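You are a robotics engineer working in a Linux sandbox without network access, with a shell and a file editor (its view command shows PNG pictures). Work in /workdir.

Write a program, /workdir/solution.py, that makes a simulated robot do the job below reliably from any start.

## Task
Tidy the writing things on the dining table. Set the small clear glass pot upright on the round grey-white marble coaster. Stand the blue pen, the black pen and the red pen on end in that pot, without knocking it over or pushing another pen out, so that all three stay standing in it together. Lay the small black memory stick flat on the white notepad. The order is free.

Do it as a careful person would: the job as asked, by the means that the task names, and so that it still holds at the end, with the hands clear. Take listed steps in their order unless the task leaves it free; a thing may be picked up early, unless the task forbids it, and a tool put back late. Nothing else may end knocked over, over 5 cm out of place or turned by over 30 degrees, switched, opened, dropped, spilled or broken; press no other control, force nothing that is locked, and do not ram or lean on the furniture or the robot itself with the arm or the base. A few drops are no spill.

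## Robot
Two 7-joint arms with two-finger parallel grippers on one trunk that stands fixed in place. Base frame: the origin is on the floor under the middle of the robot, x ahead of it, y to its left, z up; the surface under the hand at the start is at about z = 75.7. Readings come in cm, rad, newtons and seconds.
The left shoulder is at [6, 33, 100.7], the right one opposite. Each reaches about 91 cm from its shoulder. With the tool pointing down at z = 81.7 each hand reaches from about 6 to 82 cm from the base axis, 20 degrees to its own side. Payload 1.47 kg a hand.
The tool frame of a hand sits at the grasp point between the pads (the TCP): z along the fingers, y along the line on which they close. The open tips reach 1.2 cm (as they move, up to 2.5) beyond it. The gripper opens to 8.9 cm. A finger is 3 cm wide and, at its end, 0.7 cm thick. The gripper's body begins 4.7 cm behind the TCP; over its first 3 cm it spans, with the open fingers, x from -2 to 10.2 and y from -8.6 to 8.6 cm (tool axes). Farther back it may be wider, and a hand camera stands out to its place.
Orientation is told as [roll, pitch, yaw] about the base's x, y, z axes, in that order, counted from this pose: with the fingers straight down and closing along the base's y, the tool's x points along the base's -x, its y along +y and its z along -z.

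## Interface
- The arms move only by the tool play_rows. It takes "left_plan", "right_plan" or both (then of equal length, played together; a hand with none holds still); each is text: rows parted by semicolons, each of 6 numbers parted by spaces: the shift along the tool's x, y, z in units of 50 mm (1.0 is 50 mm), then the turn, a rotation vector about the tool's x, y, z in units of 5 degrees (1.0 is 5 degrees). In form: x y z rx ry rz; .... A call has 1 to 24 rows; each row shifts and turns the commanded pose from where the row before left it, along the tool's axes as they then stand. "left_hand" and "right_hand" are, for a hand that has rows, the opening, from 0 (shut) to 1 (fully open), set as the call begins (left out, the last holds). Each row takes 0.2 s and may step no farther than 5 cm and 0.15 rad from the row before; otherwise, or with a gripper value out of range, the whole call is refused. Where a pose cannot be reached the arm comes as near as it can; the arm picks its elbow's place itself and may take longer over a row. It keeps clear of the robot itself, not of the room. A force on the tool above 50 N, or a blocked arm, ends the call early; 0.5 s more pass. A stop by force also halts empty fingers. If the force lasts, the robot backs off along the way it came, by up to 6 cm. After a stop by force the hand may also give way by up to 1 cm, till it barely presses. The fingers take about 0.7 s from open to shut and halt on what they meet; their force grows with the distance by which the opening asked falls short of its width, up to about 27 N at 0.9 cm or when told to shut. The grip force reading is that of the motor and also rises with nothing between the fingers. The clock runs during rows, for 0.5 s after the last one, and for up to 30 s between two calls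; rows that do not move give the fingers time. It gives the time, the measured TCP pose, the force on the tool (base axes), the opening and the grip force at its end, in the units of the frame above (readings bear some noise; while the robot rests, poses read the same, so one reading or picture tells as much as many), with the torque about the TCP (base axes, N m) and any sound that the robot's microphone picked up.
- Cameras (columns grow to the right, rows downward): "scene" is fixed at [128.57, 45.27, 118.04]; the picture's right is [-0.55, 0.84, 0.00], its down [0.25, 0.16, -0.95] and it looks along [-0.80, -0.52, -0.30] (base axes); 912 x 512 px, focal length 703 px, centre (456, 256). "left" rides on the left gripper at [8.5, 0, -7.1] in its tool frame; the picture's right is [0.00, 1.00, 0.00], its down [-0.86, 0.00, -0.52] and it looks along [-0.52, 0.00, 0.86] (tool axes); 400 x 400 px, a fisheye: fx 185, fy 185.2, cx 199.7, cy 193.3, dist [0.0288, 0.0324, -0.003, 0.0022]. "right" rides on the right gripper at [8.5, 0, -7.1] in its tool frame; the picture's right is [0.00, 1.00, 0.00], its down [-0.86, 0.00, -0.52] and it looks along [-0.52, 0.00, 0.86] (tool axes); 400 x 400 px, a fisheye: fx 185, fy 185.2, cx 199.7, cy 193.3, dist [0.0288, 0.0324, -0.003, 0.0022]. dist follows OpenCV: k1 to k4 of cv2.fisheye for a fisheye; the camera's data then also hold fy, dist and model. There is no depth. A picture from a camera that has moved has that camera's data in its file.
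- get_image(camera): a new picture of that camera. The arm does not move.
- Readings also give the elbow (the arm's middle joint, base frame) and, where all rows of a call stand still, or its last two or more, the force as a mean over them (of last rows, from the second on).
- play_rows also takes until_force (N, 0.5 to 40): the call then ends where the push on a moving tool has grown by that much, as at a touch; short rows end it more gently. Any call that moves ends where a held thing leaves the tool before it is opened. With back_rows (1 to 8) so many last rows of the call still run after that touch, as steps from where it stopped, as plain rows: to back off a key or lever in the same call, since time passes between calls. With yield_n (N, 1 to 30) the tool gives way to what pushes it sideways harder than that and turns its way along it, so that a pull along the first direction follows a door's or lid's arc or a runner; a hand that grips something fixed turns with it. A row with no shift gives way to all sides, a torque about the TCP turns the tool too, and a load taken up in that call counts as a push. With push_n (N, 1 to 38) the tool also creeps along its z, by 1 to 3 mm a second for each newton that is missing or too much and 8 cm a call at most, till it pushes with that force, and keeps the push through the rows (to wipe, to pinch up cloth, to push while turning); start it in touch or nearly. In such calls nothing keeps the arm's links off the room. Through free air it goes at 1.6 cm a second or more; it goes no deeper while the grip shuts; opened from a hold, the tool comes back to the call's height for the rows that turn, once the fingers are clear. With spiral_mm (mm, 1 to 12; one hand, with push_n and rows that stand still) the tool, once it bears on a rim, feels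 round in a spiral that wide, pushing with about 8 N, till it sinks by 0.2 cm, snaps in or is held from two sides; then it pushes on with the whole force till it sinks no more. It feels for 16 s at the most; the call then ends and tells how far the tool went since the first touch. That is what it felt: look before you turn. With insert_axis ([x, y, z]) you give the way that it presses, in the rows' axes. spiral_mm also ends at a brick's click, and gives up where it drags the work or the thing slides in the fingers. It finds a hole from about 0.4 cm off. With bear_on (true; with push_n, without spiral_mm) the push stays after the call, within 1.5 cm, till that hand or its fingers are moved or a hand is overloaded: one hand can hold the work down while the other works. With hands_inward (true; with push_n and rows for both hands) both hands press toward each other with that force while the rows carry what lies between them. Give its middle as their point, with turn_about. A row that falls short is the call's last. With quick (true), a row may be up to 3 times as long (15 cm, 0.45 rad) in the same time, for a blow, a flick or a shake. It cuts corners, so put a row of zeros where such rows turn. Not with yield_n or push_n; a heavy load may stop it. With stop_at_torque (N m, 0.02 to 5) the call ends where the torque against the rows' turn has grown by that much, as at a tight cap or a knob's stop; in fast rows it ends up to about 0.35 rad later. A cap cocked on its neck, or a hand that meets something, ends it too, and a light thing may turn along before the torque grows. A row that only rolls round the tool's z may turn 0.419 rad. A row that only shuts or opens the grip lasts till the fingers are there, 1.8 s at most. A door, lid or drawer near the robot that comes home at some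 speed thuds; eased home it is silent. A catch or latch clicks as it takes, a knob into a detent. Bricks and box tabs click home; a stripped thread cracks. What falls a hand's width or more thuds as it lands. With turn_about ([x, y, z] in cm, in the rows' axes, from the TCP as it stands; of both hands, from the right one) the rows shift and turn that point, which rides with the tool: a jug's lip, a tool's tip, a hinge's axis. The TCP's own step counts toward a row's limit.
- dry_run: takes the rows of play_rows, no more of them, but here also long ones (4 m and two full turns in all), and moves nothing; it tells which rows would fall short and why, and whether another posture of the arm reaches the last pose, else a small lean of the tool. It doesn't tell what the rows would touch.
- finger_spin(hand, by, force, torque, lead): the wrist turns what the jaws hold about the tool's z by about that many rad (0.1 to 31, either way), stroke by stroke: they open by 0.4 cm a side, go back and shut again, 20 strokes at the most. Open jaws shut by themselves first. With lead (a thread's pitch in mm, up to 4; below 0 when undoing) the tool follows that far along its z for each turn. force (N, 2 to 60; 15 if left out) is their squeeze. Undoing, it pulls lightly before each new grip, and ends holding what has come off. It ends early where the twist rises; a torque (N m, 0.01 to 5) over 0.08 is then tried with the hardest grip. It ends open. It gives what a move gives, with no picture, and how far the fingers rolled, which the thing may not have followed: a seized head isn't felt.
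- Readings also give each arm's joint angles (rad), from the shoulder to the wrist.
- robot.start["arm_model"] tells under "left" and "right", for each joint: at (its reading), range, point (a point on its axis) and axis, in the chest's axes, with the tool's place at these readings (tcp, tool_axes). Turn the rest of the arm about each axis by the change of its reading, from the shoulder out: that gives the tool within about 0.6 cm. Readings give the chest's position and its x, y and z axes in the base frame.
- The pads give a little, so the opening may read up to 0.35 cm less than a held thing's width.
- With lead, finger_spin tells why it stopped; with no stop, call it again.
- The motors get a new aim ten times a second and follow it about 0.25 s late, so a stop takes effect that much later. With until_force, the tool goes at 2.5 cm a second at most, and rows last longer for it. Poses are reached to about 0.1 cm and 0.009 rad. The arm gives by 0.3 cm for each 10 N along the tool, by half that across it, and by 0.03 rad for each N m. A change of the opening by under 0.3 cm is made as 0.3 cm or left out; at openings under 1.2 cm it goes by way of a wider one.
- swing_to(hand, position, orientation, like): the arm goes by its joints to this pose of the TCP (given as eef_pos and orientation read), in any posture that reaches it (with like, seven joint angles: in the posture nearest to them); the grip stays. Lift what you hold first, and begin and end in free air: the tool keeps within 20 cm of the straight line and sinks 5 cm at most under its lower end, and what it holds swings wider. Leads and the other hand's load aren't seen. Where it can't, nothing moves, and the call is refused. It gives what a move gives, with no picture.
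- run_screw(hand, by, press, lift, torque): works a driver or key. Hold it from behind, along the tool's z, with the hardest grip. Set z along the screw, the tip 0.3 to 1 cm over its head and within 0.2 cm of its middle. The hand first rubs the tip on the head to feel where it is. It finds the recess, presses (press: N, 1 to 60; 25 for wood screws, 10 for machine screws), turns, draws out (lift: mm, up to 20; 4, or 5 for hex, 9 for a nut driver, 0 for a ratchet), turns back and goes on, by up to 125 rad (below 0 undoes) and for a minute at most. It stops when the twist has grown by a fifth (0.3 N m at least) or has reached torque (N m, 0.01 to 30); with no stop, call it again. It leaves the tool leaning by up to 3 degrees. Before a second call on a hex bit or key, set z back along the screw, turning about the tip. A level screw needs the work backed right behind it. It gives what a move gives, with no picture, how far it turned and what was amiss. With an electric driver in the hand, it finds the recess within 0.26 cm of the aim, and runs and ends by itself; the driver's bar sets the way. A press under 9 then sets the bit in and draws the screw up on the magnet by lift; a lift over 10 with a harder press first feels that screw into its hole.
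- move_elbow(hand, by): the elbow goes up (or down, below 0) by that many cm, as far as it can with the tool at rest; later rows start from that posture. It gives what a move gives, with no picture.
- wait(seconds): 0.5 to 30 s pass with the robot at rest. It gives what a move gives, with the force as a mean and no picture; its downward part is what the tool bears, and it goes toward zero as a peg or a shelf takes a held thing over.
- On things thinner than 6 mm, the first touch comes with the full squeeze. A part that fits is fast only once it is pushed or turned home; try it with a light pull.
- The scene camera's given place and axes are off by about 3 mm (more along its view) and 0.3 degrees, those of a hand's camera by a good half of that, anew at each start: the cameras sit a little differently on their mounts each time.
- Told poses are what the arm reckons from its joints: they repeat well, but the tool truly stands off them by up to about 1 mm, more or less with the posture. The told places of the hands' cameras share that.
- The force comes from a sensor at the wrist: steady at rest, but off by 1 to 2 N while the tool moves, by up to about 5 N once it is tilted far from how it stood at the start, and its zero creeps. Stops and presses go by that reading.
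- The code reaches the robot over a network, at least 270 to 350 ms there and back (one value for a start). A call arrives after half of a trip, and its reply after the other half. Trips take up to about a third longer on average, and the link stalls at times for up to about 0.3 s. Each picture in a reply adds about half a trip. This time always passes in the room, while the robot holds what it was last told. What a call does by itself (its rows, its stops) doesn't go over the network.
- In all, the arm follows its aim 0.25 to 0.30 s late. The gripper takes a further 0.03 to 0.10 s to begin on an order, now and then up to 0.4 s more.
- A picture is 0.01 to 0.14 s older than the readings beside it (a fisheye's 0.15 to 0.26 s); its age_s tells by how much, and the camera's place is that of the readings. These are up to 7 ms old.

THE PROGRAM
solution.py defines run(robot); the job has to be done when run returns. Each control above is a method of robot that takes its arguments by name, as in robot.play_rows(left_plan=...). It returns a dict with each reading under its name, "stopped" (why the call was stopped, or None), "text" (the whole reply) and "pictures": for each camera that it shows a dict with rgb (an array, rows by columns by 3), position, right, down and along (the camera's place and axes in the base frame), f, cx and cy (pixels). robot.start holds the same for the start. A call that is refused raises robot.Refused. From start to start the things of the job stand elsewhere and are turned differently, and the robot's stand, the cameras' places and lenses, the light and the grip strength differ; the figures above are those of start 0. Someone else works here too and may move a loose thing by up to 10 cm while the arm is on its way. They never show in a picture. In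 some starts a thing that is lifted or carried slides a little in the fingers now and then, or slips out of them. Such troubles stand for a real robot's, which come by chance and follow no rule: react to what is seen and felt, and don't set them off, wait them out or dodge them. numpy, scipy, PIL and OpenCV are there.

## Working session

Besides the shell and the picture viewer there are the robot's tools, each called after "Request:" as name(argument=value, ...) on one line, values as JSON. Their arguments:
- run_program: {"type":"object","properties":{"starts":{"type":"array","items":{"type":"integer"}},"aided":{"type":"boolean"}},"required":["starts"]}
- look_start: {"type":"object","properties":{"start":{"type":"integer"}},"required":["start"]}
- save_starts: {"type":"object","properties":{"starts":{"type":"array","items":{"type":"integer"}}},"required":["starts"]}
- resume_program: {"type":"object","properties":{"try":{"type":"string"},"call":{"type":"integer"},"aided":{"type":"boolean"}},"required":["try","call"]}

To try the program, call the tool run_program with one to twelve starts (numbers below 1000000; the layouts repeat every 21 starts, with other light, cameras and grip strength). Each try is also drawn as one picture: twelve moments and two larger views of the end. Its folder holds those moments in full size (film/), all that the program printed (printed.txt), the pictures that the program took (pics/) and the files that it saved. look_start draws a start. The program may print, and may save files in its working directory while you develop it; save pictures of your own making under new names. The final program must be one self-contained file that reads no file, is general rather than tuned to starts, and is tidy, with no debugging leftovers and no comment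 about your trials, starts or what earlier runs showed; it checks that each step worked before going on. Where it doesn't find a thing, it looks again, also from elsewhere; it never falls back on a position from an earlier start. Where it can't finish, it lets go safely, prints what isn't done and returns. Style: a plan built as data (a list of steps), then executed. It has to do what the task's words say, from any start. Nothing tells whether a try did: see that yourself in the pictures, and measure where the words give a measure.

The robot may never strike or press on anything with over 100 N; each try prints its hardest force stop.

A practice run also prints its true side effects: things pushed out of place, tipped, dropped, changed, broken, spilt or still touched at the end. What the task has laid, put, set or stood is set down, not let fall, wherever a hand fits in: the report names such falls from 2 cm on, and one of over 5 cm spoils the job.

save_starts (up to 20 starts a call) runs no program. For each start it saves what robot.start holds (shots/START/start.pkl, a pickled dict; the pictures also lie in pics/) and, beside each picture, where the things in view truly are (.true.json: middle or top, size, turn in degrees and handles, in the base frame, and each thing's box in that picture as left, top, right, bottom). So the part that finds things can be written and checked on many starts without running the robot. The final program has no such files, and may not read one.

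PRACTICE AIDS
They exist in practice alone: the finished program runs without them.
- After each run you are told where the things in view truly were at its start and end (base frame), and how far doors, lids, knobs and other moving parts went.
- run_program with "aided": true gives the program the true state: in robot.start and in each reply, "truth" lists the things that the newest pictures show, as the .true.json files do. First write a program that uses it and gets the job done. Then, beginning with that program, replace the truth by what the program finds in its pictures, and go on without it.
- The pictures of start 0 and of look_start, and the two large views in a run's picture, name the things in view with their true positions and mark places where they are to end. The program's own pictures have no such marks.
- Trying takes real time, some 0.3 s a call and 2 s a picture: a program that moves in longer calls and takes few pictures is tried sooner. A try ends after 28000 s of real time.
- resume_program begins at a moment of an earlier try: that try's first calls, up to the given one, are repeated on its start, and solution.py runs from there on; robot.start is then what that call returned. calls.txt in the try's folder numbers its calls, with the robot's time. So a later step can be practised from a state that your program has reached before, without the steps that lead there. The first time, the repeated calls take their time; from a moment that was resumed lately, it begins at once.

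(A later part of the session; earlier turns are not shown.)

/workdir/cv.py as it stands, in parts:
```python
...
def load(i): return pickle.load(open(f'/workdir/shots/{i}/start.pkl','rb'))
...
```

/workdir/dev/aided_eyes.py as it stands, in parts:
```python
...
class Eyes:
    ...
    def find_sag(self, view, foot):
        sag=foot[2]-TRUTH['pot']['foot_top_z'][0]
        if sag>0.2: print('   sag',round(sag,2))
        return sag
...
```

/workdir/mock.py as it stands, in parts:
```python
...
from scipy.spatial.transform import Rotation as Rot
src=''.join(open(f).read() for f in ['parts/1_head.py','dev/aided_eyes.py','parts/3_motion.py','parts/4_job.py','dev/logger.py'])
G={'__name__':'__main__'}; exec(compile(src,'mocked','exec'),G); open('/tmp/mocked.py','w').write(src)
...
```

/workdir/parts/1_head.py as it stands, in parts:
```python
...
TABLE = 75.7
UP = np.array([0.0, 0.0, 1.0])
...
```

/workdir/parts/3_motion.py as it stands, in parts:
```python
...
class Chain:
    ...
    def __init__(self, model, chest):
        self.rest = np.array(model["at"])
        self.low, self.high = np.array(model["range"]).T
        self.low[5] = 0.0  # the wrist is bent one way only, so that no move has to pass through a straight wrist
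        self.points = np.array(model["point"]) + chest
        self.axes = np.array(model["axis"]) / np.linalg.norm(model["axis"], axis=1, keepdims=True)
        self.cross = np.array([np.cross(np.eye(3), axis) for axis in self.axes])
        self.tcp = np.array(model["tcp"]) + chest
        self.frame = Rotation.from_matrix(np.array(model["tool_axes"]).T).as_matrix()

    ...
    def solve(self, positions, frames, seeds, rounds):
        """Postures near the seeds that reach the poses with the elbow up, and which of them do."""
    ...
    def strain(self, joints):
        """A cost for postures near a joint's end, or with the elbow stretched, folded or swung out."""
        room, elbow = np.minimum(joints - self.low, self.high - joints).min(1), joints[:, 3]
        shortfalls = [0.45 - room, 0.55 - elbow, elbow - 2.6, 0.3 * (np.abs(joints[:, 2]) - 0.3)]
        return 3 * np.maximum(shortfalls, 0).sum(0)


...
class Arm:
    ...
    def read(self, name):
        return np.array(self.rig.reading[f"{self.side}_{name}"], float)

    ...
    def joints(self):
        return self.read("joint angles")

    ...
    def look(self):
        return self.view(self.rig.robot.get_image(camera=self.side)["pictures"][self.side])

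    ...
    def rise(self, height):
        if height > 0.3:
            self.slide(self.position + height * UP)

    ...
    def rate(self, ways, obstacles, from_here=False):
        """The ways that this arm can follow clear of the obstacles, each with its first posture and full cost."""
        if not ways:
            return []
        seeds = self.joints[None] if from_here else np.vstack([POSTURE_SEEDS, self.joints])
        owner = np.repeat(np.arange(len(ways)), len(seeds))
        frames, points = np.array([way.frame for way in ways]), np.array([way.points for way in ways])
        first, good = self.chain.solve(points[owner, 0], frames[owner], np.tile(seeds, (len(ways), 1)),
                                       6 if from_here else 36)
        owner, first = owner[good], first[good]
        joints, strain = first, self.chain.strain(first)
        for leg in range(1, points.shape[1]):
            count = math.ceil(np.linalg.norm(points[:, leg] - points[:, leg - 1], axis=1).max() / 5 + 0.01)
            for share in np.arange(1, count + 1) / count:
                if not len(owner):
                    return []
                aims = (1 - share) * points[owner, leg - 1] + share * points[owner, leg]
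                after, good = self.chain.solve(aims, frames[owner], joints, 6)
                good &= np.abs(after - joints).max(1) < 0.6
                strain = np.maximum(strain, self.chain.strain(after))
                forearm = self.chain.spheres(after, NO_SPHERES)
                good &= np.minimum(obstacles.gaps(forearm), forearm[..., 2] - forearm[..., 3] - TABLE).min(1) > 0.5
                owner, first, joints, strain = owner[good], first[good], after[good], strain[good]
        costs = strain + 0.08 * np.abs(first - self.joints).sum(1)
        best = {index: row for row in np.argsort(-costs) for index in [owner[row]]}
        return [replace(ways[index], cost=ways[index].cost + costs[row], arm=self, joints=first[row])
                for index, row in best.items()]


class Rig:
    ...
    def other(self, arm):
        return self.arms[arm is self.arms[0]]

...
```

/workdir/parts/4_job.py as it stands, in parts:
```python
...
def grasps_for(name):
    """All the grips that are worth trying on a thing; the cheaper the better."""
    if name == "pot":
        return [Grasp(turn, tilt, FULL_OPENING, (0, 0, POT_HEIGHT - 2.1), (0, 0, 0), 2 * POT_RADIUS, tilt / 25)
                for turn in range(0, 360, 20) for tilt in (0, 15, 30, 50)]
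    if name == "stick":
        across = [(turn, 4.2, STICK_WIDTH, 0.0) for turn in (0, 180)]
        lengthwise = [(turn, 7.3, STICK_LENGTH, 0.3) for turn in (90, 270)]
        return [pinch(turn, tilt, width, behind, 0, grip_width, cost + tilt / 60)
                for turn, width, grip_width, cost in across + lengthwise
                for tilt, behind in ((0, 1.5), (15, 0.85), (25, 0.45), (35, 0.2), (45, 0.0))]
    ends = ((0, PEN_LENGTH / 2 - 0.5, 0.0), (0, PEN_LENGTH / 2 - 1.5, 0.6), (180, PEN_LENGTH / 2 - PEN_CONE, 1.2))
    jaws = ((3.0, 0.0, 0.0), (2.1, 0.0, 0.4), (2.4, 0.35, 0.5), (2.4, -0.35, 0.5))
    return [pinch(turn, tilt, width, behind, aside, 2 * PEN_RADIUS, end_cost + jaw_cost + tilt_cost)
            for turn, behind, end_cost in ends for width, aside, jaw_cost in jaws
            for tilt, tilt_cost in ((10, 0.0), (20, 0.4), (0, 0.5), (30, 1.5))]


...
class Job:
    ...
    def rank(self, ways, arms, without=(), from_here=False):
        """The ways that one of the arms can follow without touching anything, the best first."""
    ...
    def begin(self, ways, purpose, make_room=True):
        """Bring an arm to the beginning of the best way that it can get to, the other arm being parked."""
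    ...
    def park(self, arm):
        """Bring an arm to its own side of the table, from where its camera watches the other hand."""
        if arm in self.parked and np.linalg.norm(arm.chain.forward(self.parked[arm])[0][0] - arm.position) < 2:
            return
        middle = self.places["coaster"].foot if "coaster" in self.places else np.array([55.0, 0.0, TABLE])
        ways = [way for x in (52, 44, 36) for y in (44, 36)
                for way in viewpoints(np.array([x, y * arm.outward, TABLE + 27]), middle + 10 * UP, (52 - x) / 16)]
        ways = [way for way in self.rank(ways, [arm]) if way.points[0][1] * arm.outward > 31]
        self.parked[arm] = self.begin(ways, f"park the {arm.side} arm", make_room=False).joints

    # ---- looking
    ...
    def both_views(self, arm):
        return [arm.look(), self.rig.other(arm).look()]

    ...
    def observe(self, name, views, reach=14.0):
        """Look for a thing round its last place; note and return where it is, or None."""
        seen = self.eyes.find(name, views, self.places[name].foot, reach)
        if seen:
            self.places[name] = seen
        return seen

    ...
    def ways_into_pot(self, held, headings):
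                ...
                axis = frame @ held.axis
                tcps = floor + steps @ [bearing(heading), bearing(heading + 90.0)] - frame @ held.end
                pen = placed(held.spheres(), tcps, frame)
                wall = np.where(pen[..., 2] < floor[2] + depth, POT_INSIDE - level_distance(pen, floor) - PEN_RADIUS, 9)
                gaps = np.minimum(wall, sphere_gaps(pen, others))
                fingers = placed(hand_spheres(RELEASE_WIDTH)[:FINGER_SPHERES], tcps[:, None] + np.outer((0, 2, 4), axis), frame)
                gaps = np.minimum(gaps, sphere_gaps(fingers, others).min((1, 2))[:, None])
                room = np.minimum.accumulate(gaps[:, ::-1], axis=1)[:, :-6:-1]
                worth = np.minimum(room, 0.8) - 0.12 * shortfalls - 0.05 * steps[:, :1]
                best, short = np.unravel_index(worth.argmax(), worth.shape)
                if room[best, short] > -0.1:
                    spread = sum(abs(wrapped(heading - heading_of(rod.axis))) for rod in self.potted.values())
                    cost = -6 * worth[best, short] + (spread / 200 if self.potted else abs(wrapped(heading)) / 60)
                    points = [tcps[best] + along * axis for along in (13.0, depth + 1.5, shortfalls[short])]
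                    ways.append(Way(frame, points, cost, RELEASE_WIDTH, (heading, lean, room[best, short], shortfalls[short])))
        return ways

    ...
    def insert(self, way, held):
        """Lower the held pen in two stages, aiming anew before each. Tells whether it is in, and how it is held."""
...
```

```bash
        if np.linalg.norm(e-held.end)>0.4: print('   held',name,'expected',held.end.round(2),held.axis.round(2),'true',e.round(2),a.round(2))
        return Rod(e*[1,0,1],a*[1,0,1]/np.linalg.norm(a*[1,0,1]),held.tip_down)
    def find_potted(self, name, views):
        r=true_rod(TRUTH[name]); f=self.places['pot'].point(up=POT_FLOOR)
        print('   potted',name,'end',(r.end-f).round(2),'lean',round(math.degrees(math.acos(r.axis[2]))),'heading',round(heading_of(r.axis)),TRUTH[name]['tilt'],TRUTH[name]['foot_top_z'])
        return r if level_distance(r.end,f)<3.5 and r.axis[2]>0.5 else None
'''
s=s.replace("        t=TRUTH[name]\n        return Place","        t=TRUTH[name]\n        if name in PENS and t['foot_top_z'][1]>80: return None\n        return Place")
s=s.replace("""    e=np.radians(np.arange(0,85,0.25)); e=e[np.argmin(np.abs(12*np.sin(e)+1.1*np.cos(e)-h))]
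    if abs(np.degrees(e)-t['tilt'])<12: e=np.radians(t['tilt'])
""","""    e=np.radians(np.arange(0,85,0.25)); e=e[np.argmin(np.abs(12*np.sin(e)+1.3*np.cos(e)-h))]
    if abs(np.degrees(e)-t['tilt'])<3 or h>11.85 and t['tilt']>70: e=np.radians(t['tilt'])
""")
open('/workdir/dev/aided_eyes.py','w').write(s)
s=open('/workdir/mock.py').read()
s=s.replace("return {'pictures':{camera:None},","p,R=s.pose(camera); return {'pictures':{camera:{'position':p+R@[8.5,0,-7.1]}},")
s=s.replace("(0.7 if t['name']","(0.5 if t['name']").replace("pot['foot_top_z'][0]+0.7","pot['foot_top_z'][0]+0.5")
s=s.replace("u=G['bearing'](a+side*8); ax=u*np.sin(0.6)+np.array([0,0,np.cos(0.6)]); s.setrod(t,f-2.2*u+side*0.7*G['bearing'](a+90)+6*ax,-ax)","u=G['bearing'](a); side=np.clip(side,-1.15,1.15); ax=u*np.sin(0.52)+np.array([0,0,np.cos(0.52)]); s.setrod(t,f-np.sqrt(2.15**2-side**2)*u+side*G['bearing'](a+90)+6*ax,-ax)")
open('/workdir/mock.py','w').write(s)
s=open('/workdir/dev/logger.py').read()
s=s.replace("('call','play',","('call','follow','attempt','carry_out',").replace("'stand','locate')","'stand','known','inspect')")
s=s.replace("""if 'like' in k else ''""","""if 'like' in k else f" q {np.round(r[h+'_joint angles'],2).tolist()}"+(f" dq {np.abs(sys._getframe(3).f_locals['joints']-r[h+'_joint angles']).max():.2f}" if sys._getframe(3).f_code.co_name=='swing' else '') if tag.startswith('swing') else ''""")
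open('/workdir/dev/logger.py','w').write(s)
E
python mock.py -v 0 2>&1 | sed 's/np.float64//g' | grep -v '^      ' | cut -c1-170
```

```text
  #1 t2.8 l swing<travel<survey [43.36, 31.89, 98.99] w8.88 F[0, 0, 0] q [0.05, -0.25, -0.11, 2.22, 0.15, 1.29, -2.21] dq 0.06
  #2 pic0 left look<survey
  #3 t5.4 l swing<travel<survey [62.0, 20.83, 98.99] w8.88 F[0, 0, 0] q [0.12, 0.31, 0.02, 1.6, 0.22, 1.21, -1.51] dq 0.03
  #4 pic1 left look<survey
  #5 t7.8 l swing<travel<begin<park<survey [59.97, 21.09, 115.92] w8.88 F[0, 0, 0] q [0.14, 0.01, 0.0, 1.6, 0.22, 1.21, -1.51] dq 0.01
  #6 t10.6 l swing<travel<begin<park<survey [52.51, 31.59, 104.98] w8.88 F[0, 0, 0] q [-0.42, 0.15, -0.04, 1.95, 1.06, 1.68, -2.49] dq 0.04
  #7 t12.4 l swing<travel<begin<park<survey [52.0, 31.34, 92.65] w8.88 F[0, 0, 0] q [-0.46, 0.45, -0.01, 1.95, 1.05, 1.67, -2.49] dq 0.00
  #8 t15.2 r swing<travel<survey [43.42, -31.92, 98.99] w8.88 F[0, 0, 0] q [0.07, -0.25, -0.13, 2.22, 0.15, 1.29, -2.2] dq 0.04
  #9 pic2 right look<survey
  #10 t17.8 r swing<travel<survey [62.0, -20.84, 98.99] w8.88 F[0, 0, 0] q [0.12, 0.31, 0.01, 1.6, 0.22, 1.21, -1.51] dq 0.03
  #11 pic3 right look<survey
  #12 t21.2 r swing<travel<begin<park<survey [52.0, -31.34, 92.65] w8.88 F[0, 0, 0] q [-0.46, 0.45, -0.0, 1.95, 1.05, 1.67, -2.49] dq 0.00
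  #13 t23.4 l swing<travel<begin<take:stick<put:stick [51.01, 30.86, 113.08] w8.88 F[0, 0, 0] q [-0.46, -0.05, -0.0, 1.95, 1.06, 1.67, -2.49] dq 0.01
  #14 t28.4 l swing<travel<begin<take:stick<put:stick [78.09, 1.91, 127.94] w8.88 F[0, 0, 0] q [0.49, 0.55, -0.07, 0.94, -0.35, 0.61, 0.64] dq 0.12
  #15 t31.6 l swing<travel<begin<take:stick<put:stick [81.24, 0.5, 86.98] w8.88 F[0, 0, 0] q [0.44, 1.05, 0.0, 0.94, -0.39, 0.61, 0.65] dq 0.06
  #16 pic4 left look<take:stick<put:stick
  #17 t35.5 l slide<feel<take:stick<put:stick [81.24, 0.5, 82.97] w7.3 F[0, 0, 0]
  #18 pic5 left look<take:stick<put:stick
  #19 t38.8 l slide<feel<take:stick<put:stick [81.24, 0.49, 80.27] w7.3 F[0, 0, 0]
  #20 pic6 left look<take:stick<put:stick
  #21 t41.2 l slide<feel<close_on<take:stick<put:stick [81.24, 0.5, 77.97] w7.3 F[0, 0, 0] STOP touch
  #22 t42.4 l slide<close_on<take:stick<put:stick [81.24, 0.5, 78.37] w7.3 F[0, 0, 0]
  #23 t44.3 l grip<close_on<take:stick<put:stick [81.24, 0.5, 78.37] w5.5 F[0, 0, 0]
  #24 t45.9 l slide<carry<put:stick [81.24, 0.5, 81.37] w5.5 F[0, 0, 0]
  #25 t49.5 l slide<carry<put:stick [60.04, -12.0, 81.36] w5.5 F[0, 0, 0]
  #26 t51.9 l slide<feel<carry<put:stick [60.04, -12.0, 78.37] w5.5 F[0, 0, 0] STOP touch
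  #27 t53.8 l grip<let_go<put:stick [60.04, -12.0, 78.37] w7.3 F[0, 0, 0]
  #28 t55.6 l slide<rise<put:stick [60.04, -12.0, 87.37] w7.3 F[0, 0, 0]
  #29 t60.4 l swing<travel<begin<park<begin [57.46, 34.55, 100.8] w7.3 F[0, 0, 0] q [-0.17, 0.0, -0.05, 2.02, 0.59, 1.03, 1.59] dq 0.04
  #30 t63.2 r swing<travel<begin<look_down_on<inspect:stick [68.72, -35.91, 88.44] w8.88 F[0, 0, 0] q [-0.14, 0.51, -0.04, 1.68, 0.64, 0.89, -1.62] dq 0.04
  #31 pic7 right look<look_down_on<inspect:stick
  #32 t66.0 r swing<travel<begin<take:stick<put:stick [60.0, -12.0, 87.02] w8.88 F[0, 0, 0] q [0.38, 0.46, -0.01, 1.71, 0.0, 0.97, -1.15] dq 0.02
  #33 pic8 right look<take:stick<put:stick
  #34 t69.9 r slide<feel<take:stick<put:stick [60.0, -12.0, 83.02] w4.2 F[0, 0, 0]
  #35 pic9 right look<take:stick<put:stick
  #36 t73.2 r slide<feel<take:stick<put:stick [60.0, -12.0, 80.32] w4.2 F[0, 0, 0]
  #37 pic10 right look<take:stick<put:stick
  #38 t75.6 r slide<feel<close_on<take:stick<put:stick [60.0, -12.0, 78.02] w4.2 F[0, 0, 0] STOP touch
  #39 t76.8 r slide<close_on<take:stick<put:stick [60.0, -12.0, 78.23] w4.2 F[0, 0, 0]
  #40 t78.7 r grip<close_on<take:stick<put:stick [60.0, -12.0, 78.23] w2.0 F[0, 0, 0]
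  #41 t80.3 r slide<carry<put:stick [60.0, -12.0, 81.23] w2.0 F[0, 0, 0]
  #42 t83.7 r slide<carry<put:stick [70.8, -32.3, 81.23] w2.0 F[0, 0, 0]
  #43 pic11 right look<both_views<carry<put:stick
  #44 pic12 left look<both_views<carry<put:stick
  #45 t86.5 r slide<feel<carry<put:stick [70.8, -32.3, 79.03] w2.0 F[0, 0, 0] STOP touch
  #46 t88.4 r grip<let_go<put:stick [70.8, -32.3, 79.03] w4.2 F[0, 0, 0]
  #47 t90.2 r slide<rise<put:stick [70.8, -32.3, 88.03] w4.2 F[0, 0, 0]
  #48 t91.6 r swing<travel<begin<look_down_on<inspect:stick [70.8, -39.14, 89.99] w4.2 F[0, 0, 0] q [-0.19, 0.73, 0.04, 1.2, 0.19, 1.25, -1.79] dq 0.04
  #49 pic13 right look<look_down_on<inspect:stick
  #50 t97.8 r swing<travel<begin<park<begin [53.57, -33.68, 100.33] w4.2 F[0, 0, 0] q [-0.23, 0.07, -0.01, 1.9, 0.5, 1.34, 0.93] dq 0.23
  #51 t99.2 r swing<travel<begin<park<begin [52.0, -33.09, 100.8] w4.2 F[0, 0, 0] q [-0.24, 0.01, -0.01, 1.96, 0.52, 1.34, 1.16] dq 0.00
  #52 t101.6 l swing<travel<begin<take:pot<put:pot [45.4, 27.7, 91.4] w7.3 F[0, 0, 0] q [0.07, -0.17, 0.06, 2.39, 0.01, 0.93, 1.52] dq 0.02
  #53 pic14 left look<take:pot<put:pot
  #54 t105.3 l slide<feel<take:pot<put:pot [45.4, 27.7, 87.4] w8.9 F[0, 0, 0]
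  #55 pic15 left look<take:pot<put:pot
  #56 t108.4 l slide<feel<take:pot<put:pot [45.4, 27.7, 84.9] w8.9 F[0, 0, 0]
  #57 pic16 left look<take:pot<put:pot
  #58 t111.6 l slide<feel<close_on<take:pot<put:pot [45.4, 27.7, 80.4] w8.9 F[0, 0, 0]
  #59 t113.5 l grip<close_on<take:pot<put:pot [45.4, 27.7, 80.4] w5.8 F[0, 0, 0]
  #60 t115.1 l slide<carry<put:pot [45.4, 27.7, 83.4] w5.8 F[0, 0, 0]
  #61 pic17 left look<carry<put:pot
  #62 t117.9 l slide<carry<put:pot [54.7, 17.24, 83.4] w5.8 F[0, 0, 0]
  #63 pic18 left look<carry<put:pot
  #64 t120.7 l slide<carry<put:pot [63.35, 7.51, 83.4] w5.8 F[0, 0, 0]
  #65 pic19 left look<carry<put:pot
  #66 pic20 left look<both_views<carry<put:pot
  #67 pic21 right look<both_views<carry<put:pot
  #68 t123.7 l slide<carry<put:pot [67.8, 2.5, 83.4] w5.8 F[0, 0, 0]
  #69 pic22 left look<carry<put:pot
  #70 pic23 left look<both_views<carry<put:pot
  #71 pic24 right look<both_views<carry<put:pot
  #72 t126.7 l slide<feel<carry<put:pot [67.8, 2.5, 81.6] w5.8 F[0, 0, 0] STOP touch
  #73 t128.6 l grip<let_go<put:pot [67.8, 2.5, 81.6] w8.9 F[0, 0, 0]
  #74 t130.4 l slide<rise<put:pot [67.8, 2.5, 90.6] w8.9 F[0, 0, 0]
  #75 t132.2 l swing<travel<begin<look_down_on<inspect:pot [64.38, -3.42, 89.98] w8.9 F[0, 0, 0] q [0.63, 0.92, -0.01, 0.87, -0.2, 1.38, 1.72] dq 0.01
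  #76 pic25 left look<look_down_on<inspect:pot
  #77 t135.0 l swing<travel<begin<take:black<stand:black [43.05, 1.57, 87.36] w8.9 F[0, 0, 0] q [0.73, 0.14, 0.03, 2.17, -0.24, 0.79, 1.45] dq 0.04
  #78 pic26 left look<take:black<stand:black
  #79 t138.9 l slide<feel<take:black<stand:black [43.05, 1.58, 83.35] w3.0 F[0, 0, 0]
  #80 pic27 left look<take:black<stand:black
  #81 t142.2 l slide<feel<take:black<stand:black [43.05, 1.58, 80.65] w3.0 F[0, 0, 0]
  #82 pic28 left look<take:black<stand:black
  #83 t144.6 l slide<feel<close_on<take:black<stand:black [43.06, 1.57, 78.35] w3.0 F[0, 0, 0] STOP touch
  #84 t146.5 l grip<close_on<take:black<stand:black [43.06, 1.57, 78.35] w1.1 F[0, 0, 0]
  #85 t148.3 l slide<rise<stand:black [43.05, 1.57, 87.35] w1.1 F[0, 0, 0]
  #86 pic29 left look<both_views<stand:black
  #87 pic30 right look<both_views<stand:black
  #88 t154.9 l swing<travel<begin<stand:black [65.53, 2.44, 98.59] w1.1 F[0, 0, 0] q [0.6, 0.32, -0.01, 1.88, -1.58, 0.59, -0.5] dq 0.47
  #89 t157.1 l swing<travel<begin<stand:black [68.76, 1.99, 100.87] w1.1 F[0, 0, 0] q [0.56, 0.36, -0.02, 1.81, -1.91, 0.54, -0.97] dq 0.02
  #90 pic31 left look<both_views<insert<stand:black
  #91 pic32 right look<both_views<insert<stand:black
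black pen left (0, 10.0, (0.8165066542679109), (0.0))
  #92 t161.1 l slide<feel<insert<stand:black [67.85, 1.99, 95.74] w1.1 F[0, 0, 0]
  #93 pic33 left look<both_views<insert<stand:black
  #94 pic34 right look<both_views<insert<stand:black
black pen left (0, 10.0, (0.8165066542679109), (0.0))
  #95 t166.1 l slide<feel<insert<stand:black [66.75, 1.99, 89.53] w1.1 F[0, 0, 0]
  #96 t168.7 l slide<feel<insert<stand:black [66.47, 1.99, 88.06] w1.1 F[0, 0, 0] STOP touch
  #97 t170.6 l grip<let_go<stand:black [66.47, 1.99, 88.06] w2.4 F[0, 0, 0]
  #98 t173.4 l slide<stand:black [63.65, 1.99, 98.58] w2.4 F[0, 0, 0]
  #99 t178.2 l swing<travel<begin<look_down_on<inspect:pot [64.38, 8.43, 89.99] w2.4 F[0, 0, 0] q [0.31, 0.49, 0.06, 1.62, 0.14, 0.87, -0.77] dq 0.07
  #100 pic35 left look<look_down_on<inspect:pot
   potted black pen end [-2.09 -0.5   0.  ] lean 30 heading 0 60.206194653197194 [(77.13), (88.09)]
  #101 t184.0 l swing<travel<begin<park<begin [52.0, 33.09, 100.8] w2.4 F[0, 0, 0] q [-0.21, 0.01, -0.03, 1.96, 0.52, 1.34, 1.16] dq 0.03
  #102 t189.8 r swing<travel<begin<take:red<stand:red [48.86, -17.05, 88.51] w4.2 F[0, 0, 0] q [0.25, 0.06, 0.03, 2.24, 0.27, 0.85, -1.25] dq 0.29
  #103 t191.4 r swing<travel<begin<take:red<stand:red [47.92, -15.1, 87.35] w4.2 F[0, 0, 0] q [0.31, 0.06, 0.03, 2.27, 0.24, 0.79, -1.54] dq 0.03
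  #104 pic36 right look<take:red<stand:red
  #105 t195.1 r slide<feel<take:red<stand:red [47.92, -15.1, 83.35] w3.0 F[0, 0, 0]
  #106 pic37 right look<take:red<stand:red
  #107 t198.4 r slide<feel<take:red<stand:red [47.92, -15.1, 80.65] w3.0 F[0, 0, 0]
  #108 pic38 right look<take:red<stand:red
  #109 t200.8 r slide<feel<close_on<take:red<stand:red [47.91, -15.1, 78.35] w3.0 F[0, 0, 0] STOP touch
  #110 t202.7 r grip<close_on<take:red<stand:red [47.91, -15.1, 78.35] w1.1 F[0, 0, 0]
  #111 t204.5 r slide<rise<stand:red [47.91, -15.1, 87.35] w1.1 F[0, 0, 0]
  #112 pic39 right look<both_views<stand:red
  #113 pic40 left look<both_views<stand:red
  #114 t209.3 r swing<travel<begin<stand:red [68.98, 3.21, 100.86] w1.1 F[0, 0, 0] q [0.75, 0.55, -0.03, 1.56, -1.52, 0.89, -1.16] dq 0.03
  #115 pic41 right look<both_views<insert<stand:red
  #116 pic42 left look<both_views<insert<stand:red
red pen right (-15, 10.0, (0.4556078208406109), (0.0))
  #117 t213.3 r slide<feel<insert<stand:red [68.1, 3.44, 95.75] w1.1 F[0, 0, 0]
  #118 pic43 right look<both_views<insert<stand:red
  #119 pic44 left look<both_views<insert<stand:red
red pen right (-15, 10.0, (0.4556078208406109), (0.0))
  #120 t218.3 r slide<feel<insert<stand:red [67.06, 3.73, 89.54] w1.1 F[0, 0, 0]
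  #121 t220.9 r slide<feel<insert<stand:red [66.78, 3.8, 88.06] w1.1 F[0, 0, 0] STOP touch
  #122 t222.8 r grip<let_go<stand:red [66.78, 3.8, 88.06] w2.4 F[0, 0, 0]
  #123 t225.6 r slide<stand:red [64.06, 4.53, 98.59] w2.4 F[0, 0, 0]
  #124 t230.2 r swing<travel<begin<look_down_on<inspect:pot [64.38, -3.42, 89.98] w2.4 F[0, 0, 0] q [0.4, 0.56, 0.04, 1.52, 0.13, 0.9, -0.68] dq 0.05
  #125 pic45 right look<look_down_on<inspect:pot
   potted black pen end [-2.09 -0.5   0.  ] lean 30 heading 0 60.206194653197194 [(77.13), (88.09)]
   potted red pen end [-1.57  1.46  0.  ] lean 30 heading -15 60.206194653197194 [(77.13), (88.09)]
  #126 t235.2 r swing<travel<begin<take:blue<stand:blue [50.88, -32.14, 87.36] w2.4 F[0, 0, 0] q [0.12, 0.02, -0.04, 2.33, -0.24, 0.74, 1.35] dq 0.01
  #127 pic46 right look<take:blue<stand:blue
  #128 t239.1 r slide<feel<take:blue<stand:blue [50.88, -32.14, 83.35] w3.0 F[0, 0, 0]
  #129 pic47 right look<take:blue<stand:blue
  #130 t242.4 r slide<feel<take:blue<stand:blue [50.89, -32.14, 80.65] w3.0 F[0, 0, 0]
  #131 pic48 right look<take:blue<stand:blue
  #132 t244.8 r slide<feel<close_on<take:blue<stand:blue [50.88, -32.14, 78.35] w3.0 F[0, 0, 0] STOP touch
  #133 t246.7 r grip<close_on<take:blue<stand:blue [50.88, -32.14, 78.35] w1.1 F[0, 0, 0]
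  #134 t248.5 r slide<rise<stand:blue [50.88, -32.14, 87.35] w1.1 F[0, 0, 0]
  #135 pic49 right look<both_views<stand:blue
  #136 pic50 left look<both_views<stand:blue
  #137 t255.1 r swing<travel<begin<stand:blue [66.9, -11.86, 96.63] w1.1 F[0, 0, 0] q [0.46, 0.3, 0.01, 1.91, -1.34, 0.65, -0.33] dq 0.72
  #138 t258.1 r swing<travel<begin<stand:blue [67.76, 2.99, 100.87] w1.1 F[0, 0, 0] q [0.63, 0.42, 0.0, 1.74, -1.8, 0.61, -1.04] dq 0.00
  #139 pic51 right look<both_views<insert<stand:blue
  #140 pic52 left look<both_views<insert<stand:blue
blue pen right (0, 10.0, (0.17069078377168645), (2.0))
  #141 t262.1 r slide<feel<insert<stand:blue [66.85, 2.99, 95.73] w1.1 F[0, 0, 0]
  #142 pic53 right look<both_views<insert<stand:blue
  #143 pic54 left look<both_views<insert<stand:blue
blue pen right (0, 10.0, (0.17069078377168645), (2.0))
  #144 t266.1 r slide<feel<insert<stand:blue [66.1, 2.99, 91.51] w1.1 F[0, 0, 0]
  #145 t269.3 r slide<feel<insert<stand:blue [65.75, 2.99, 89.54] w1.1 F[0, 0, 0]
  #146 t271.2 r grip<let_go<stand:blue [65.75, 2.99, 89.54] w2.4 F[0, 0, 0]
  #147 t274.0 r slide<stand:blue [62.93, 2.99, 100.06] w2.4 F[0, 0, 0]
  #148 t279.0 r swing<travel<begin<look_down_on<inspect:pot [65.72, -1.11, 88.45] w2.4 F[0, 0, 0] q [0.36, 0.54, 0.09, 1.69, 0.45, 0.55, -0.96] dq 0.09
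  #149 pic55 right look<look_down_on<inspect:pot
   potted blue pen end [-2.09  0.5   0.  ] lean 30 heading 0 60.206194653197194 [(77.13), (88.09)]
   potted black pen end [-2.09 -0.5   0.  ] lean 30 heading 0 60.206194653197194 [(77.13), (88.09)]
   potted red pen end [-1.57  1.46  0.  ] lean 30 heading -15 60.206194653197194 [(77.13), (88.09)]
  #150 t282.2 r swing<travel<begin<look_down_on<inspect:stick [67.19, -34.39, 88.44] w2.4 F[0, 0, 0] q [-0.02, 0.35, -0.04, 1.98, 0.63, 0.48, -1.1] dq 0.12
  #151 pic56 right look<look_down_on<inspect:stick
  #152 t287.4 r swing<travel<begin<park [51.99, -33.09, 100.8] w2.4 F[0, 0, 0] q [-0.23, 0.01, -0.01, 1.96, 0.52, 1.34, 1.16] dq 0.01
All done.
cpu 8.433565787
== 0 robot time 287 cpu 8 []
```

```bash
cd /workdir && python - <<'E'
import pickle
log=pickle.load(open('runs/005_start0/log.pkl','rb'))
for e in log[:22]: print(e[0],e[1],e[3]['right_joint angles'],e[3]['right_eef_pos'])
E
grep -n 'stick' runs/007_start0/printed.txt | cut -c1-140 | head -20
```

```text
front_open scene [1.182, -0.627, -0.457, 2.004, -0.271, 1.707, -2.382] [33.81, -19.77, 114.64]
front_pen scene [1.182, -0.627, -0.457, 2.004, -0.271, 1.707, -2.382] [33.81, -19.77, 114.64]
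side scene [1.182, -0.627, -0.457, 2.004, -0.271, 1.707, -2.382] [33.8, -19.77, 114.64]
stick_pre right [0.515, 0.866, -0.023, 1.199, -0.529, 0.606, 0.922] [76.46, 0.76, 88.78]
stick_near right [0.476, 1.218, -0.019, 0.82, -0.485, 0.618, 0.855] [81.06, 0.41, 80.05]
stick_grip right [0.48, 1.264, -0.028, 0.784, -0.483, 0.607, 0.862] [81.13, 0.59, 78.46]
stick_grip scene [0.48, 1.264, -0.028, 0.784, -0.483, 0.607, 0.862] [81.13, 0.59, 78.46]
stick_up right [0.478, 1.194, -0.016, 0.81, -0.473, 0.649, 0.836] [81.2, 0.59, 82.07]
stick_over right [-0.021, 0.548, -0.04, 2.005, -0.607, -0.024, 0.623] [70.54, -32.21, 82.06]
stick_done right [-0.216, 0.365, 0.215, 2.0, -0.461, 0.194, 0.445] [70.73, -32.12, 91.27]
pot_pre left [0.073, -0.469, 0.012, 2.248, 0.005, 1.363, 0.084] [40.0, -29.99, 104.99]
pot_at left [0.073, -0.469, 0.014, 2.25, 0.005, 1.363, 0.084] [40.03, -29.98, 104.98]
pot_up left [0.073, -0.469, 0.012, 2.248, 0.005, 1.363, 0.084] [40.01, -29.99, 104.98]
pot_over left [0.073, -0.469, 0.014, 2.25, 0.005, 1.363, 0.084] [39.99, -29.98, 104.98]
pot_done left [0.073, -0.469, 0.012, 2.248, 0.005, 1.363, 0.084] [40.0, -29.99, 104.99]
pot_top left [0.073, -0.469, 0.012, 2.248, 0.005, 1.363, 0.084] [40.0, -29.99, 104.99]
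pen_pre left [-0.073, -0.649, 0.003, 2.372, 0.0, 1.421, -0.068] [34.99, -34.97, 105.02]
pen_at left [-0.073, -0.649, 0.003, 2.372, 0.0, 1.421, -0.068] [34.99, -34.97, 105.02]
pen_grip left [-0.073, -0.649, 0.003, 2.372, 0.0, 1.421, -0.068] [34.99, -34.97, 105.02]
pen_up left [-0.073, -0.649, 0.003, 2.372, 0.0, 1.421, -0.068] [35.0, -34.97, 105.02]
pen_over left [-0.073, -0.649, 0.003, 2.372, 0.0, 1.421, -0.068] [34.99, -34.97, 105.02]
pen_over scene [-0.073, -0.649, 0.003, 2.372, 0.0, 1.421, -0.068] [34.99, -34.97, 105.02]
9:  #9 t17.4 r swing<travel<begin<take:stick<put:stick [81.17, 0.51, 86.96] w8.88 F[-1.3, 0.1, -0.9] dq 0.05
10:  #10 pic4 right look<take:stick<put:stick
11:  #11 t19.6 r slide<take:stick<put:stick [81.24, 0.58, 83.07] w7.28 F[-0.9, 0.1, -0.5]
12:  #12 pic5 right look<take:stick<put:stick
13:  #13 t21.6 r slide<take:stick<put:stick [81.33, 0.39, 80.28] w7.28 F[-1.1, 0.0, -0.5]
14:  #14 pic6 right look<take:stick<put:stick
15:  #15 t24.4 r slide<feel<close_on<take:stick<put:stick [81.23, 0.43, 77.99] w7.28 F[-1.1, 0.3, -0.1] STOP stopped in row 6 (right hand): 
16:  #16 t25.5 r slide<close_on<take:stick<put:stick [81.27, 0.49, 78.33] w7.28 F[-1.1, -0.1, -1.2]
17:  #17 t27.8 r grip<close_on<take:stick<put:stick [81.29, 0.48, 78.42] w5.52 F[-1.1, 0.1, -0.8]
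18:  #18 t29.4 r slide<put:stick [81.25, 0.48, 81.36] w5.52 F[-1.4, 0.1, -1.2]
19:        * ('memory stick', 0) [81.1, 0.2, 79.2] -94.0 0 [78.6, 79.7]  in tool [-1.35  0.29  1.69]
20:  #19 t33.4 r slide<put:stick [70.74, -32.32, 81.65] w5.52 F[-1.2, -0.2, -0.8]
21:        * ('memory stick', 0) [70.5, -32.6, 79.4] -95.0 0 [78.9, 79.9]  in tool [-1.47  0.29  1.72]
22:  #20 pic7 right look<put:stick
23:  #21 t36.4 r slide<feel<put:stick [70.9, -32.36, 79.22] w5.52 F[-1.4, 0.0, -0.3] STOP stopped in row 7 (right hand): the force on the to
24:        * ('memory stick', 0) [70.7, -32.7, 77.0] -95.0 0 [76.5, 77.5]  in tool [-1.41  0.35  1.72]
25:  #22 t37.7 r grip<let_go<put:stick [70.9, -32.36, 79.21] w7.28 F[-1.1, -0.1, -0.9]
26:  #23 t39.4 r slide<withdraw<let_go<put:stick [70.82, -32.36, 88.22] w7.28 F[-1.1, 0.0, -1.0]
```

```bash
cd /workdir && cat > /tmp/t2.py <<'E'
import sys; sys.path.insert(0,'/workdir')
import numpy as np, cv, mock
np.set_printoptions(precision=2,suppress=True,linewidth=170)
G=mock.G; s=cv.load(0)
ch=G['Chain'](s['arm_model']['right'],np.array(s['chest position']))
ch.low[5]=-1.6
for tilt in (25,35,45):
  for h in (-3,):
    F=G['tool_frame'](h,tilt)
    for P in ([81.2,0.5,78.4],[81.2,0.5,87],[75,-18,81],[70.8,-32.3,79.2],[70.8,-32.3,88]):
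        seeds=G['POSTURE_SEEDS']; q,ok=ch.solve(np.array([P]*6),np.array([F]*6),seeds,40)
        print(tilt,P,[x for x in np.unique(q[ok].round(1),axis=0).tolist()])
E
python /tmp/t2.py
```

```text
25 [81.2, 0.5, 78.4] []
25 [81.2, 0.5, 87] []
25 [75, -18, 81] [[0.2, 0.7, 0.0, 1.6, -0.3, 0.4, 0.5], [0.2, 0.7, 0.1, 1.6, -0.4, 0.4, 0.6], [0.3, 0.7, -0.1, 1.6, -0.2, 0.4, 0.5], [0.4, 0.7, -0.2, 1.6, -0.1, 0.4, 0.4], [0.4, 0.8, -0.2, 1.6, -0.0, 0.4, 0.3]]
25 [70.8, -32.3, 79.2] [[-0.1, 0.6, 0.1, 1.9, -0.4, 0.2, 0.4], [-0.1, 0.6, 0.1, 1.9, -0.2, 0.2, 0.3], [0.1, 0.6, -0.1, 1.9, 0.0, 0.2, 0.1], [0.2, 0.6, -0.2, 1.9, 0.2, 0.2, -0.1], [0.2, 0.6, -0.2, 1.9, 0.3, 0.2, -0.1]]
25 [70.8, -32.3, 88] [[-0.0, 0.4, 0.0, 1.9, -0.1, 0.4, 0.1], [0.0, 0.4, -0.0, 1.9, -0.0, 0.4, 0.1], [-0.0, 0.4, 0.1, 1.9, -0.1, 0.4, 0.2], [0.1, 0.4, -0.1, 1.9, -0.0, 0.4, 0.1]]
35 [81.2, 0.5, 78.4] [[0.5, 1.3, -0.2, 0.8, -0.3, 0.6, 0.8], [0.5, 1.3, -0.1, 0.8, -0.3, 0.6, 0.8], [0.5, 1.3, 0.0, 0.8, -0.6, 0.6, 0.9], [0.5, 1.3, 0.0, 0.8, -0.5, 0.6, 0.9]]
35 [81.2, 0.5, 87] [[0.5, 1.1, -0.1, 0.8, -0.4, 0.7, 0.8], [0.5, 1.1, -0.1, 0.8, -0.3, 0.7, 0.7], [0.5, 1.1, 0.0, 0.8, -0.5, 0.7, 0.8]]
35 [75, -18, 81] [[0.2, 0.7, 0.0, 1.7, -0.9, 0.2, 1.0], [0.2, 0.7, -0.0, 1.7, -0.8, 0.2, 1.0], [0.4, 1.1, -0.4, 0.8, -2.9, -0.7, -2.9], [0.6, 0.8, -0.4, 1.7, 0.2, 0.1, 0.3], [0.6, 0.8, -0.4, 1.7, 0.3, 0.1, 0.2]]
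35 [70.8, -32.3, 79.2] [[-0.1, 0.6, 0.0, 1.9, -1.1, -0.0, 1.0], [-0.0, 0.6, -0.1, 2.0, -0.8, -0.1, 0.8], [0.2, 0.6, -0.1, 2.0, 0.8, -0.1, -0.6], [0.3, 0.7, -0.1, 1.9, 0.9, -0.1, -0.7]]
35 [70.8, -32.3, 88] [[-0.1, 0.4, 0.0, 2.0, -0.3, 0.1, 0.4], [-0.1, 0.4, 0.1, 2.0, -0.5, 0.1, 0.4], [0.2, 0.4, -0.2, 2.0, 0.2, 0.1, -0.0], [0.3, 0.4, -0.2, 2.0, 0.2, 0.1, -0.1]]
45 [81.2, 0.5, 78.4] [[0.4, 1.2, 0.0, 1.0, -1.0, 0.4, 1.3], [0.5, 1.2, -0.0, 1.0, -0.9, 0.4, 1.3], [0.7, 1.2, -0.4, 1.0, -0.3, 0.3, 1.0]]
45 [81.2, 0.5, 87] [[0.5, 1.0, 0.0, 1.0, -0.8, 0.5, 1.1], [0.6, 1.0, -0.3, 1.1, -0.5, 0.4, 1.0], [0.7, 1.0, -0.4, 1.1, -0.3, 0.4, 0.9]]
45 [75, -18, 81] [[0.2, 0.7, -0.1, 1.6, -1.6, 0.1, 1.8], [0.2, 0.7, 0.0, 1.6, -1.6, 0.1, 1.8], [0.5, 0.9, -0.1, 1.3, 2.1, -0.3, -1.8], [0.6, 1.0, -0.5, 1.2, -2.9, -0.3, -2.8], [0.7, 0.8, -0.4, 1.7, 1.0, -0.1, -0.4]]
45 [70.8, -32.3, 79.2] [[-0.1, 0.7, 0.1, 1.7, -2.5, 0.0, 2.5], [-0.1, 0.7, 0.2, 2.1, 0.5, -0.4, -0.4], [0.3, 0.7, -0.3, 2.1, -0.2, -0.4, 0.4], [0.3, 0.7, -0.2, 1.7, 2.7, -0.0, -2.5]]
45 [70.8, -32.3, 88] [[-0.1, 0.5, -0.0, 1.9, -1.7, -0.1, 1.6], [0.1, 0.5, 0.1, 2.0, 1.1, -0.2, -0.9], [0.2, 0.5, -0.0, 1.8, 1.8, -0.2, -1.6], [0.3, 0.5, -0.4, 2.1, -0.8, -0.2, 0.8]]
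```

```bash
cd /workdir && python - <<'E'
s=open('parts/3_motion.py').read()
s=s.replace('''        self.low[5] = 0.0  # the wrist is bent one way only, so that no move has to pass through a straight wrist
''','')
s=s.replace('''        """A cost for postures near a joint's end, or with the elbow stretched, folded or swung out."""
        room, elbow = np.minimum(joints - self.low, self.high - joints).min(1), joints[:, 3]
        shortfalls = [0.45 - room, 0.55 - elbow, elbow - 2.6, 0.3 * (np.abs(joints[:, 2]) - 0.3)]
''','''        """A cost for postures near a joint's end, with a straight wrist, or a stretched, folded or swung-out elbow."""
        room = np.minimum(joints - self.low, self.high - joints).min(1)
        swivel, elbow, wrist = np.abs(joints[:, 2]), joints[:, 3], joints[:, 5]
        shortfalls = [0.35 - room, 0.4 - wrist, 0.55 - elbow, elbow - 2.6, 0.3 * (swivel - 0.3)]
''')
s=s.replace('''        owner, first = owner[good], first[good]
''','''        good &= from_here | (first[:, 5] > 0.15)  # with the wrist bent one way only, no arc straightens it
        owner, first = owner[good], first[good]
''')
open('parts/3_motion.py','w').write(s)
s=open('parts/4_job.py').read()
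s=s.replace("(35, 0.2), (45, 0.0))]","(35, 0.2), (45, 0.0), (55, -0.2))]")
s=s.replace('''        ways = [way for way in self.rank(ways, [arm]) if way.points[0][1] * arm.outward > 31]
        self.parked[arm] = self.begin(ways, f"park the {arm.side} arm", make_room=False).joints
''','''        ways = [way for way in ways if way.points[0][1] * arm.outward > 31 and way.points[0][2] > TABLE + 22]
        self.parked[arm] = self.begin(self.rank(ways, [arm]), f"park the {arm.side} arm", make_room=False).joints
''')
s=s.replace("- 0.05 * steps[:, :1]","- 0.05 * steps[:, :1] - 0.03 * np.abs(steps[:, 1:])")
s=s.replace('''            if name == "pot":
                sag = self.eyes.find_sag(arm.look(), arm.position - offset)
                if sag > 0.4:
                    offset = offset + sag * UP
                    arm.rise(sag)
            if target and distance < 8:
                before = self.places[target].foot
                if not self.observe(target, self.both_views(arm), 12.0):
''','''            view = arm.look()
            sag = self.eyes.find_sag(view, arm.position - offset) if name == "pot" else 0.0
            if sag > 0.4:
                offset = offset + sag * UP
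                arm.rise(sag)
            if target and distance < 8:
                before = self.places[target].foot
                if not self.observe(target, [view, self.rig.other(arm).look()], 12.0):
''')
open('parts/4_job.py','w').write(s)
E
cat > mockall.sh <<'E'
#!/bin/bash
# usage: mockall.sh first last
cd /workdir; a=$1; b=$2; m=$(( (a+b)/2 ))
OMP_NUM_THREADS=1 python mock.py $(seq $a $m) > /tmp/m1.txt 2>&1 &
OMP_NUM_THREADS=1 python mock.py $(seq $((m+1)) $b) > /tmp/m2.txt 2>&1; wait
cat /tmp/m1.txt /tmp/m2.txt | sed 's/np.float64//g; s/\(\.[0-9][0-9]\)[0-9]*/\1/g; s/ pen//g' | cut -c1-${3:-330}
E
chmod +x mockall.sh; sed -i "s/\[l for l in buf.getvalue().split('\\\\n') if l and not l.startswith((' ','cpu'))\]/list(dict.fromkeys(__import__('re').sub(r'(\\\\.\\\\d\\\\d)\\\\d+',r'\\\\1',l) for l in buf.getvalue().split('\\\\n') if l and not l.startswith((' ','cpu'))))/" mock.py; tail -2 mock.py; ./mockall.sh 0 20
```

```text
            import traceback; traceback.print_exc()
        print('==',i,'robot time',round(m.t),'cpu',round(time.time()-t),list(dict.fromkeys(__import__('re').sub(r'(\.\d\d)\d+',r'\1',l) for l in buf.getvalue().split('\n') if l and not l.startswith((' ','cpu')))))
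== 0 robot time 253 cpu 7 ['black left (0, 10.0, (0.94), (0.0))', 'red right (0, 10.0, (0.22), (0.0))', 'blue right (0, 10.0, (0.22), (0.0))', 'All done.']
== 1 robot time 261 cpu 7 ['black right (0, 10.0, (0.94), (0.0))', 'red left (30, 10.0, (0.19), (0.5))', 'blue right (15, 10.0, (0.23), (0.0))', 'All done.']
== 2 robot time 253 cpu 7 ['blue left (0, 10.0, (0.94), (0.0))', 'black right (-15, 10.0, (0.23), (0.0))', 'red right (0, 10.0, (0.22), (0.0))', 'All done.']
== 3 robot time 261 cpu 7 ['red right (0, 10.0, (0.94), (0.0))', 'black right (-15, 10.0, (0.23), (0.0))', 'blue left (0, 10.0, (0.22), (0.0))', 'All done.']
== 4 robot time 249 cpu 7 ['red left (0, 10.0, (0.94), (0.0))', 'black right (0, 10.0, (0.22), (0.0))', 'blue right (0, 10.0, (0.21), (0.0))', 'All done.']
== 5 robot time 260 cpu 7 ['red left (0, 10.0, (0.94), (0.0))', 'black left (15, 10.0, (0.23), (0.0))', 'blue right (15, 10.0, (0.23), (0.0))', 'All done.']
== 6 robot time 246 cpu 7 ['red left (0, 10.0, (0.94), (0.0))', 'black left (0, 10.0, (0.22), (0.0))', 'blue right (0, 10.0, (0.22), (0.0))', 'All done.']
== 7 robot time 225 cpu 7 ['black right (0, 10.0, (0.94), (0.0))', 'red right (0, 10.0, (0.22), (0.0))', 'blue right (0, 10.0, (0.22), (0.0))', 'All done.']
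== 8 robot time 267 cpu 7 ['black left (0, 10.0, (0.94), (0.0))', 'blue right (0, 10.0, (0.22), (0.0))', 'red left (0, 10.0, (0.22), (0.0))', 'All done.']
== 9 robot time 266 cpu 7 ['red left (0, 10.0, (0.94), (0.0))', 'black right (0, 10.0, (0.22), (0.0))', 'blue right (0, 10.0, (0.22), (0.0))', 'All done.']
== 10 robot time 258 cpu 7 ['black right (0, 10.0, (0.94), (0.0))', 'blue left (0, 10.0, (0.22), (0.0))', 'red right (0, 10.0, (0.22), (0.0))', 'All done.']
== 11 robot time 248 cpu 7 ['black left (0, 10.0, (0.94), (0.0))', 'red left (0, 10.0, (0.22), (0.0))', 'blue right (0, 10.0, (0.21), (0.0))', 'All done.']
== 12 robot time 259 cpu 7 ['red left (15, 10.0, (0.94), (0.0))', 'black right (15, 10.0, (0.23), (0.0))', 'blue left (30, 10.0, (0.22), (0.0))', 'All done.']
== 13 robot time 245 cpu 7 ['blue right (0, 10.0, (0.94), (0.0))', 'black right (0, 10.0, (0.22), (0.0))', 'red right (0, 10.0, (0.22), (0.0))', 'All done.']
== 14 robot time 253 cpu 7 ['red left (30, 10.0, (0.94), (0.0))', 'black left (30, 10.0, (0.22), (0.0))', 'blue right (30, 10.0, (0.22), (0.0))', 'All done.']
== 15 robot time 252 cpu 7 ['black left (0, 10.0, (0.94), (0.0))', 'red right (0, 10.0, (0.22), (0.0))', 'blue right (0, 10.0, (0.22), (0.0))', 'All done.']
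== 16 robot time 254 cpu 7 ['blue right (0, 10.0, (0.94), (0.0))', 'red right (0, 10.0, (0.22), (0.0))', 'black right (0, 10.0, (0.22), (0.0))', 'All done.']
== 17 robot time 259 cpu 7 ['blue right (0, 10.0, (0.94), (0.0))', 'red right (0, 10.0, (0.22), (0.0))', 'black left (0, 10.0, (0.21), (0.0))', 'All done.']
== 18 robot time 264 cpu 7 ['red right (-30, 10.0, (0.94), (0.0))', 'blue right (-30, 10.0, (0.22), (0.0))', 'black left (-30, 10.0, (0.22), (0.0))', 'All done.']
== 19 robot time 270 cpu 7 ['black right (0, 10.0, (0.94), (0.0))', 'blue left (15, 10.0, (0.23), (0.0))', 'red right (0, 10.0, (0.22), (0.0))', 'All done.']
== 20 robot time 256 cpu 7 ['blue left (0, 10.0, (0.94), (0.0))', 'red right (0, 10.0, (0.22), (0.0))', 'black right (0, 10.0, (0.22), (0.0))', 'All done.']
```

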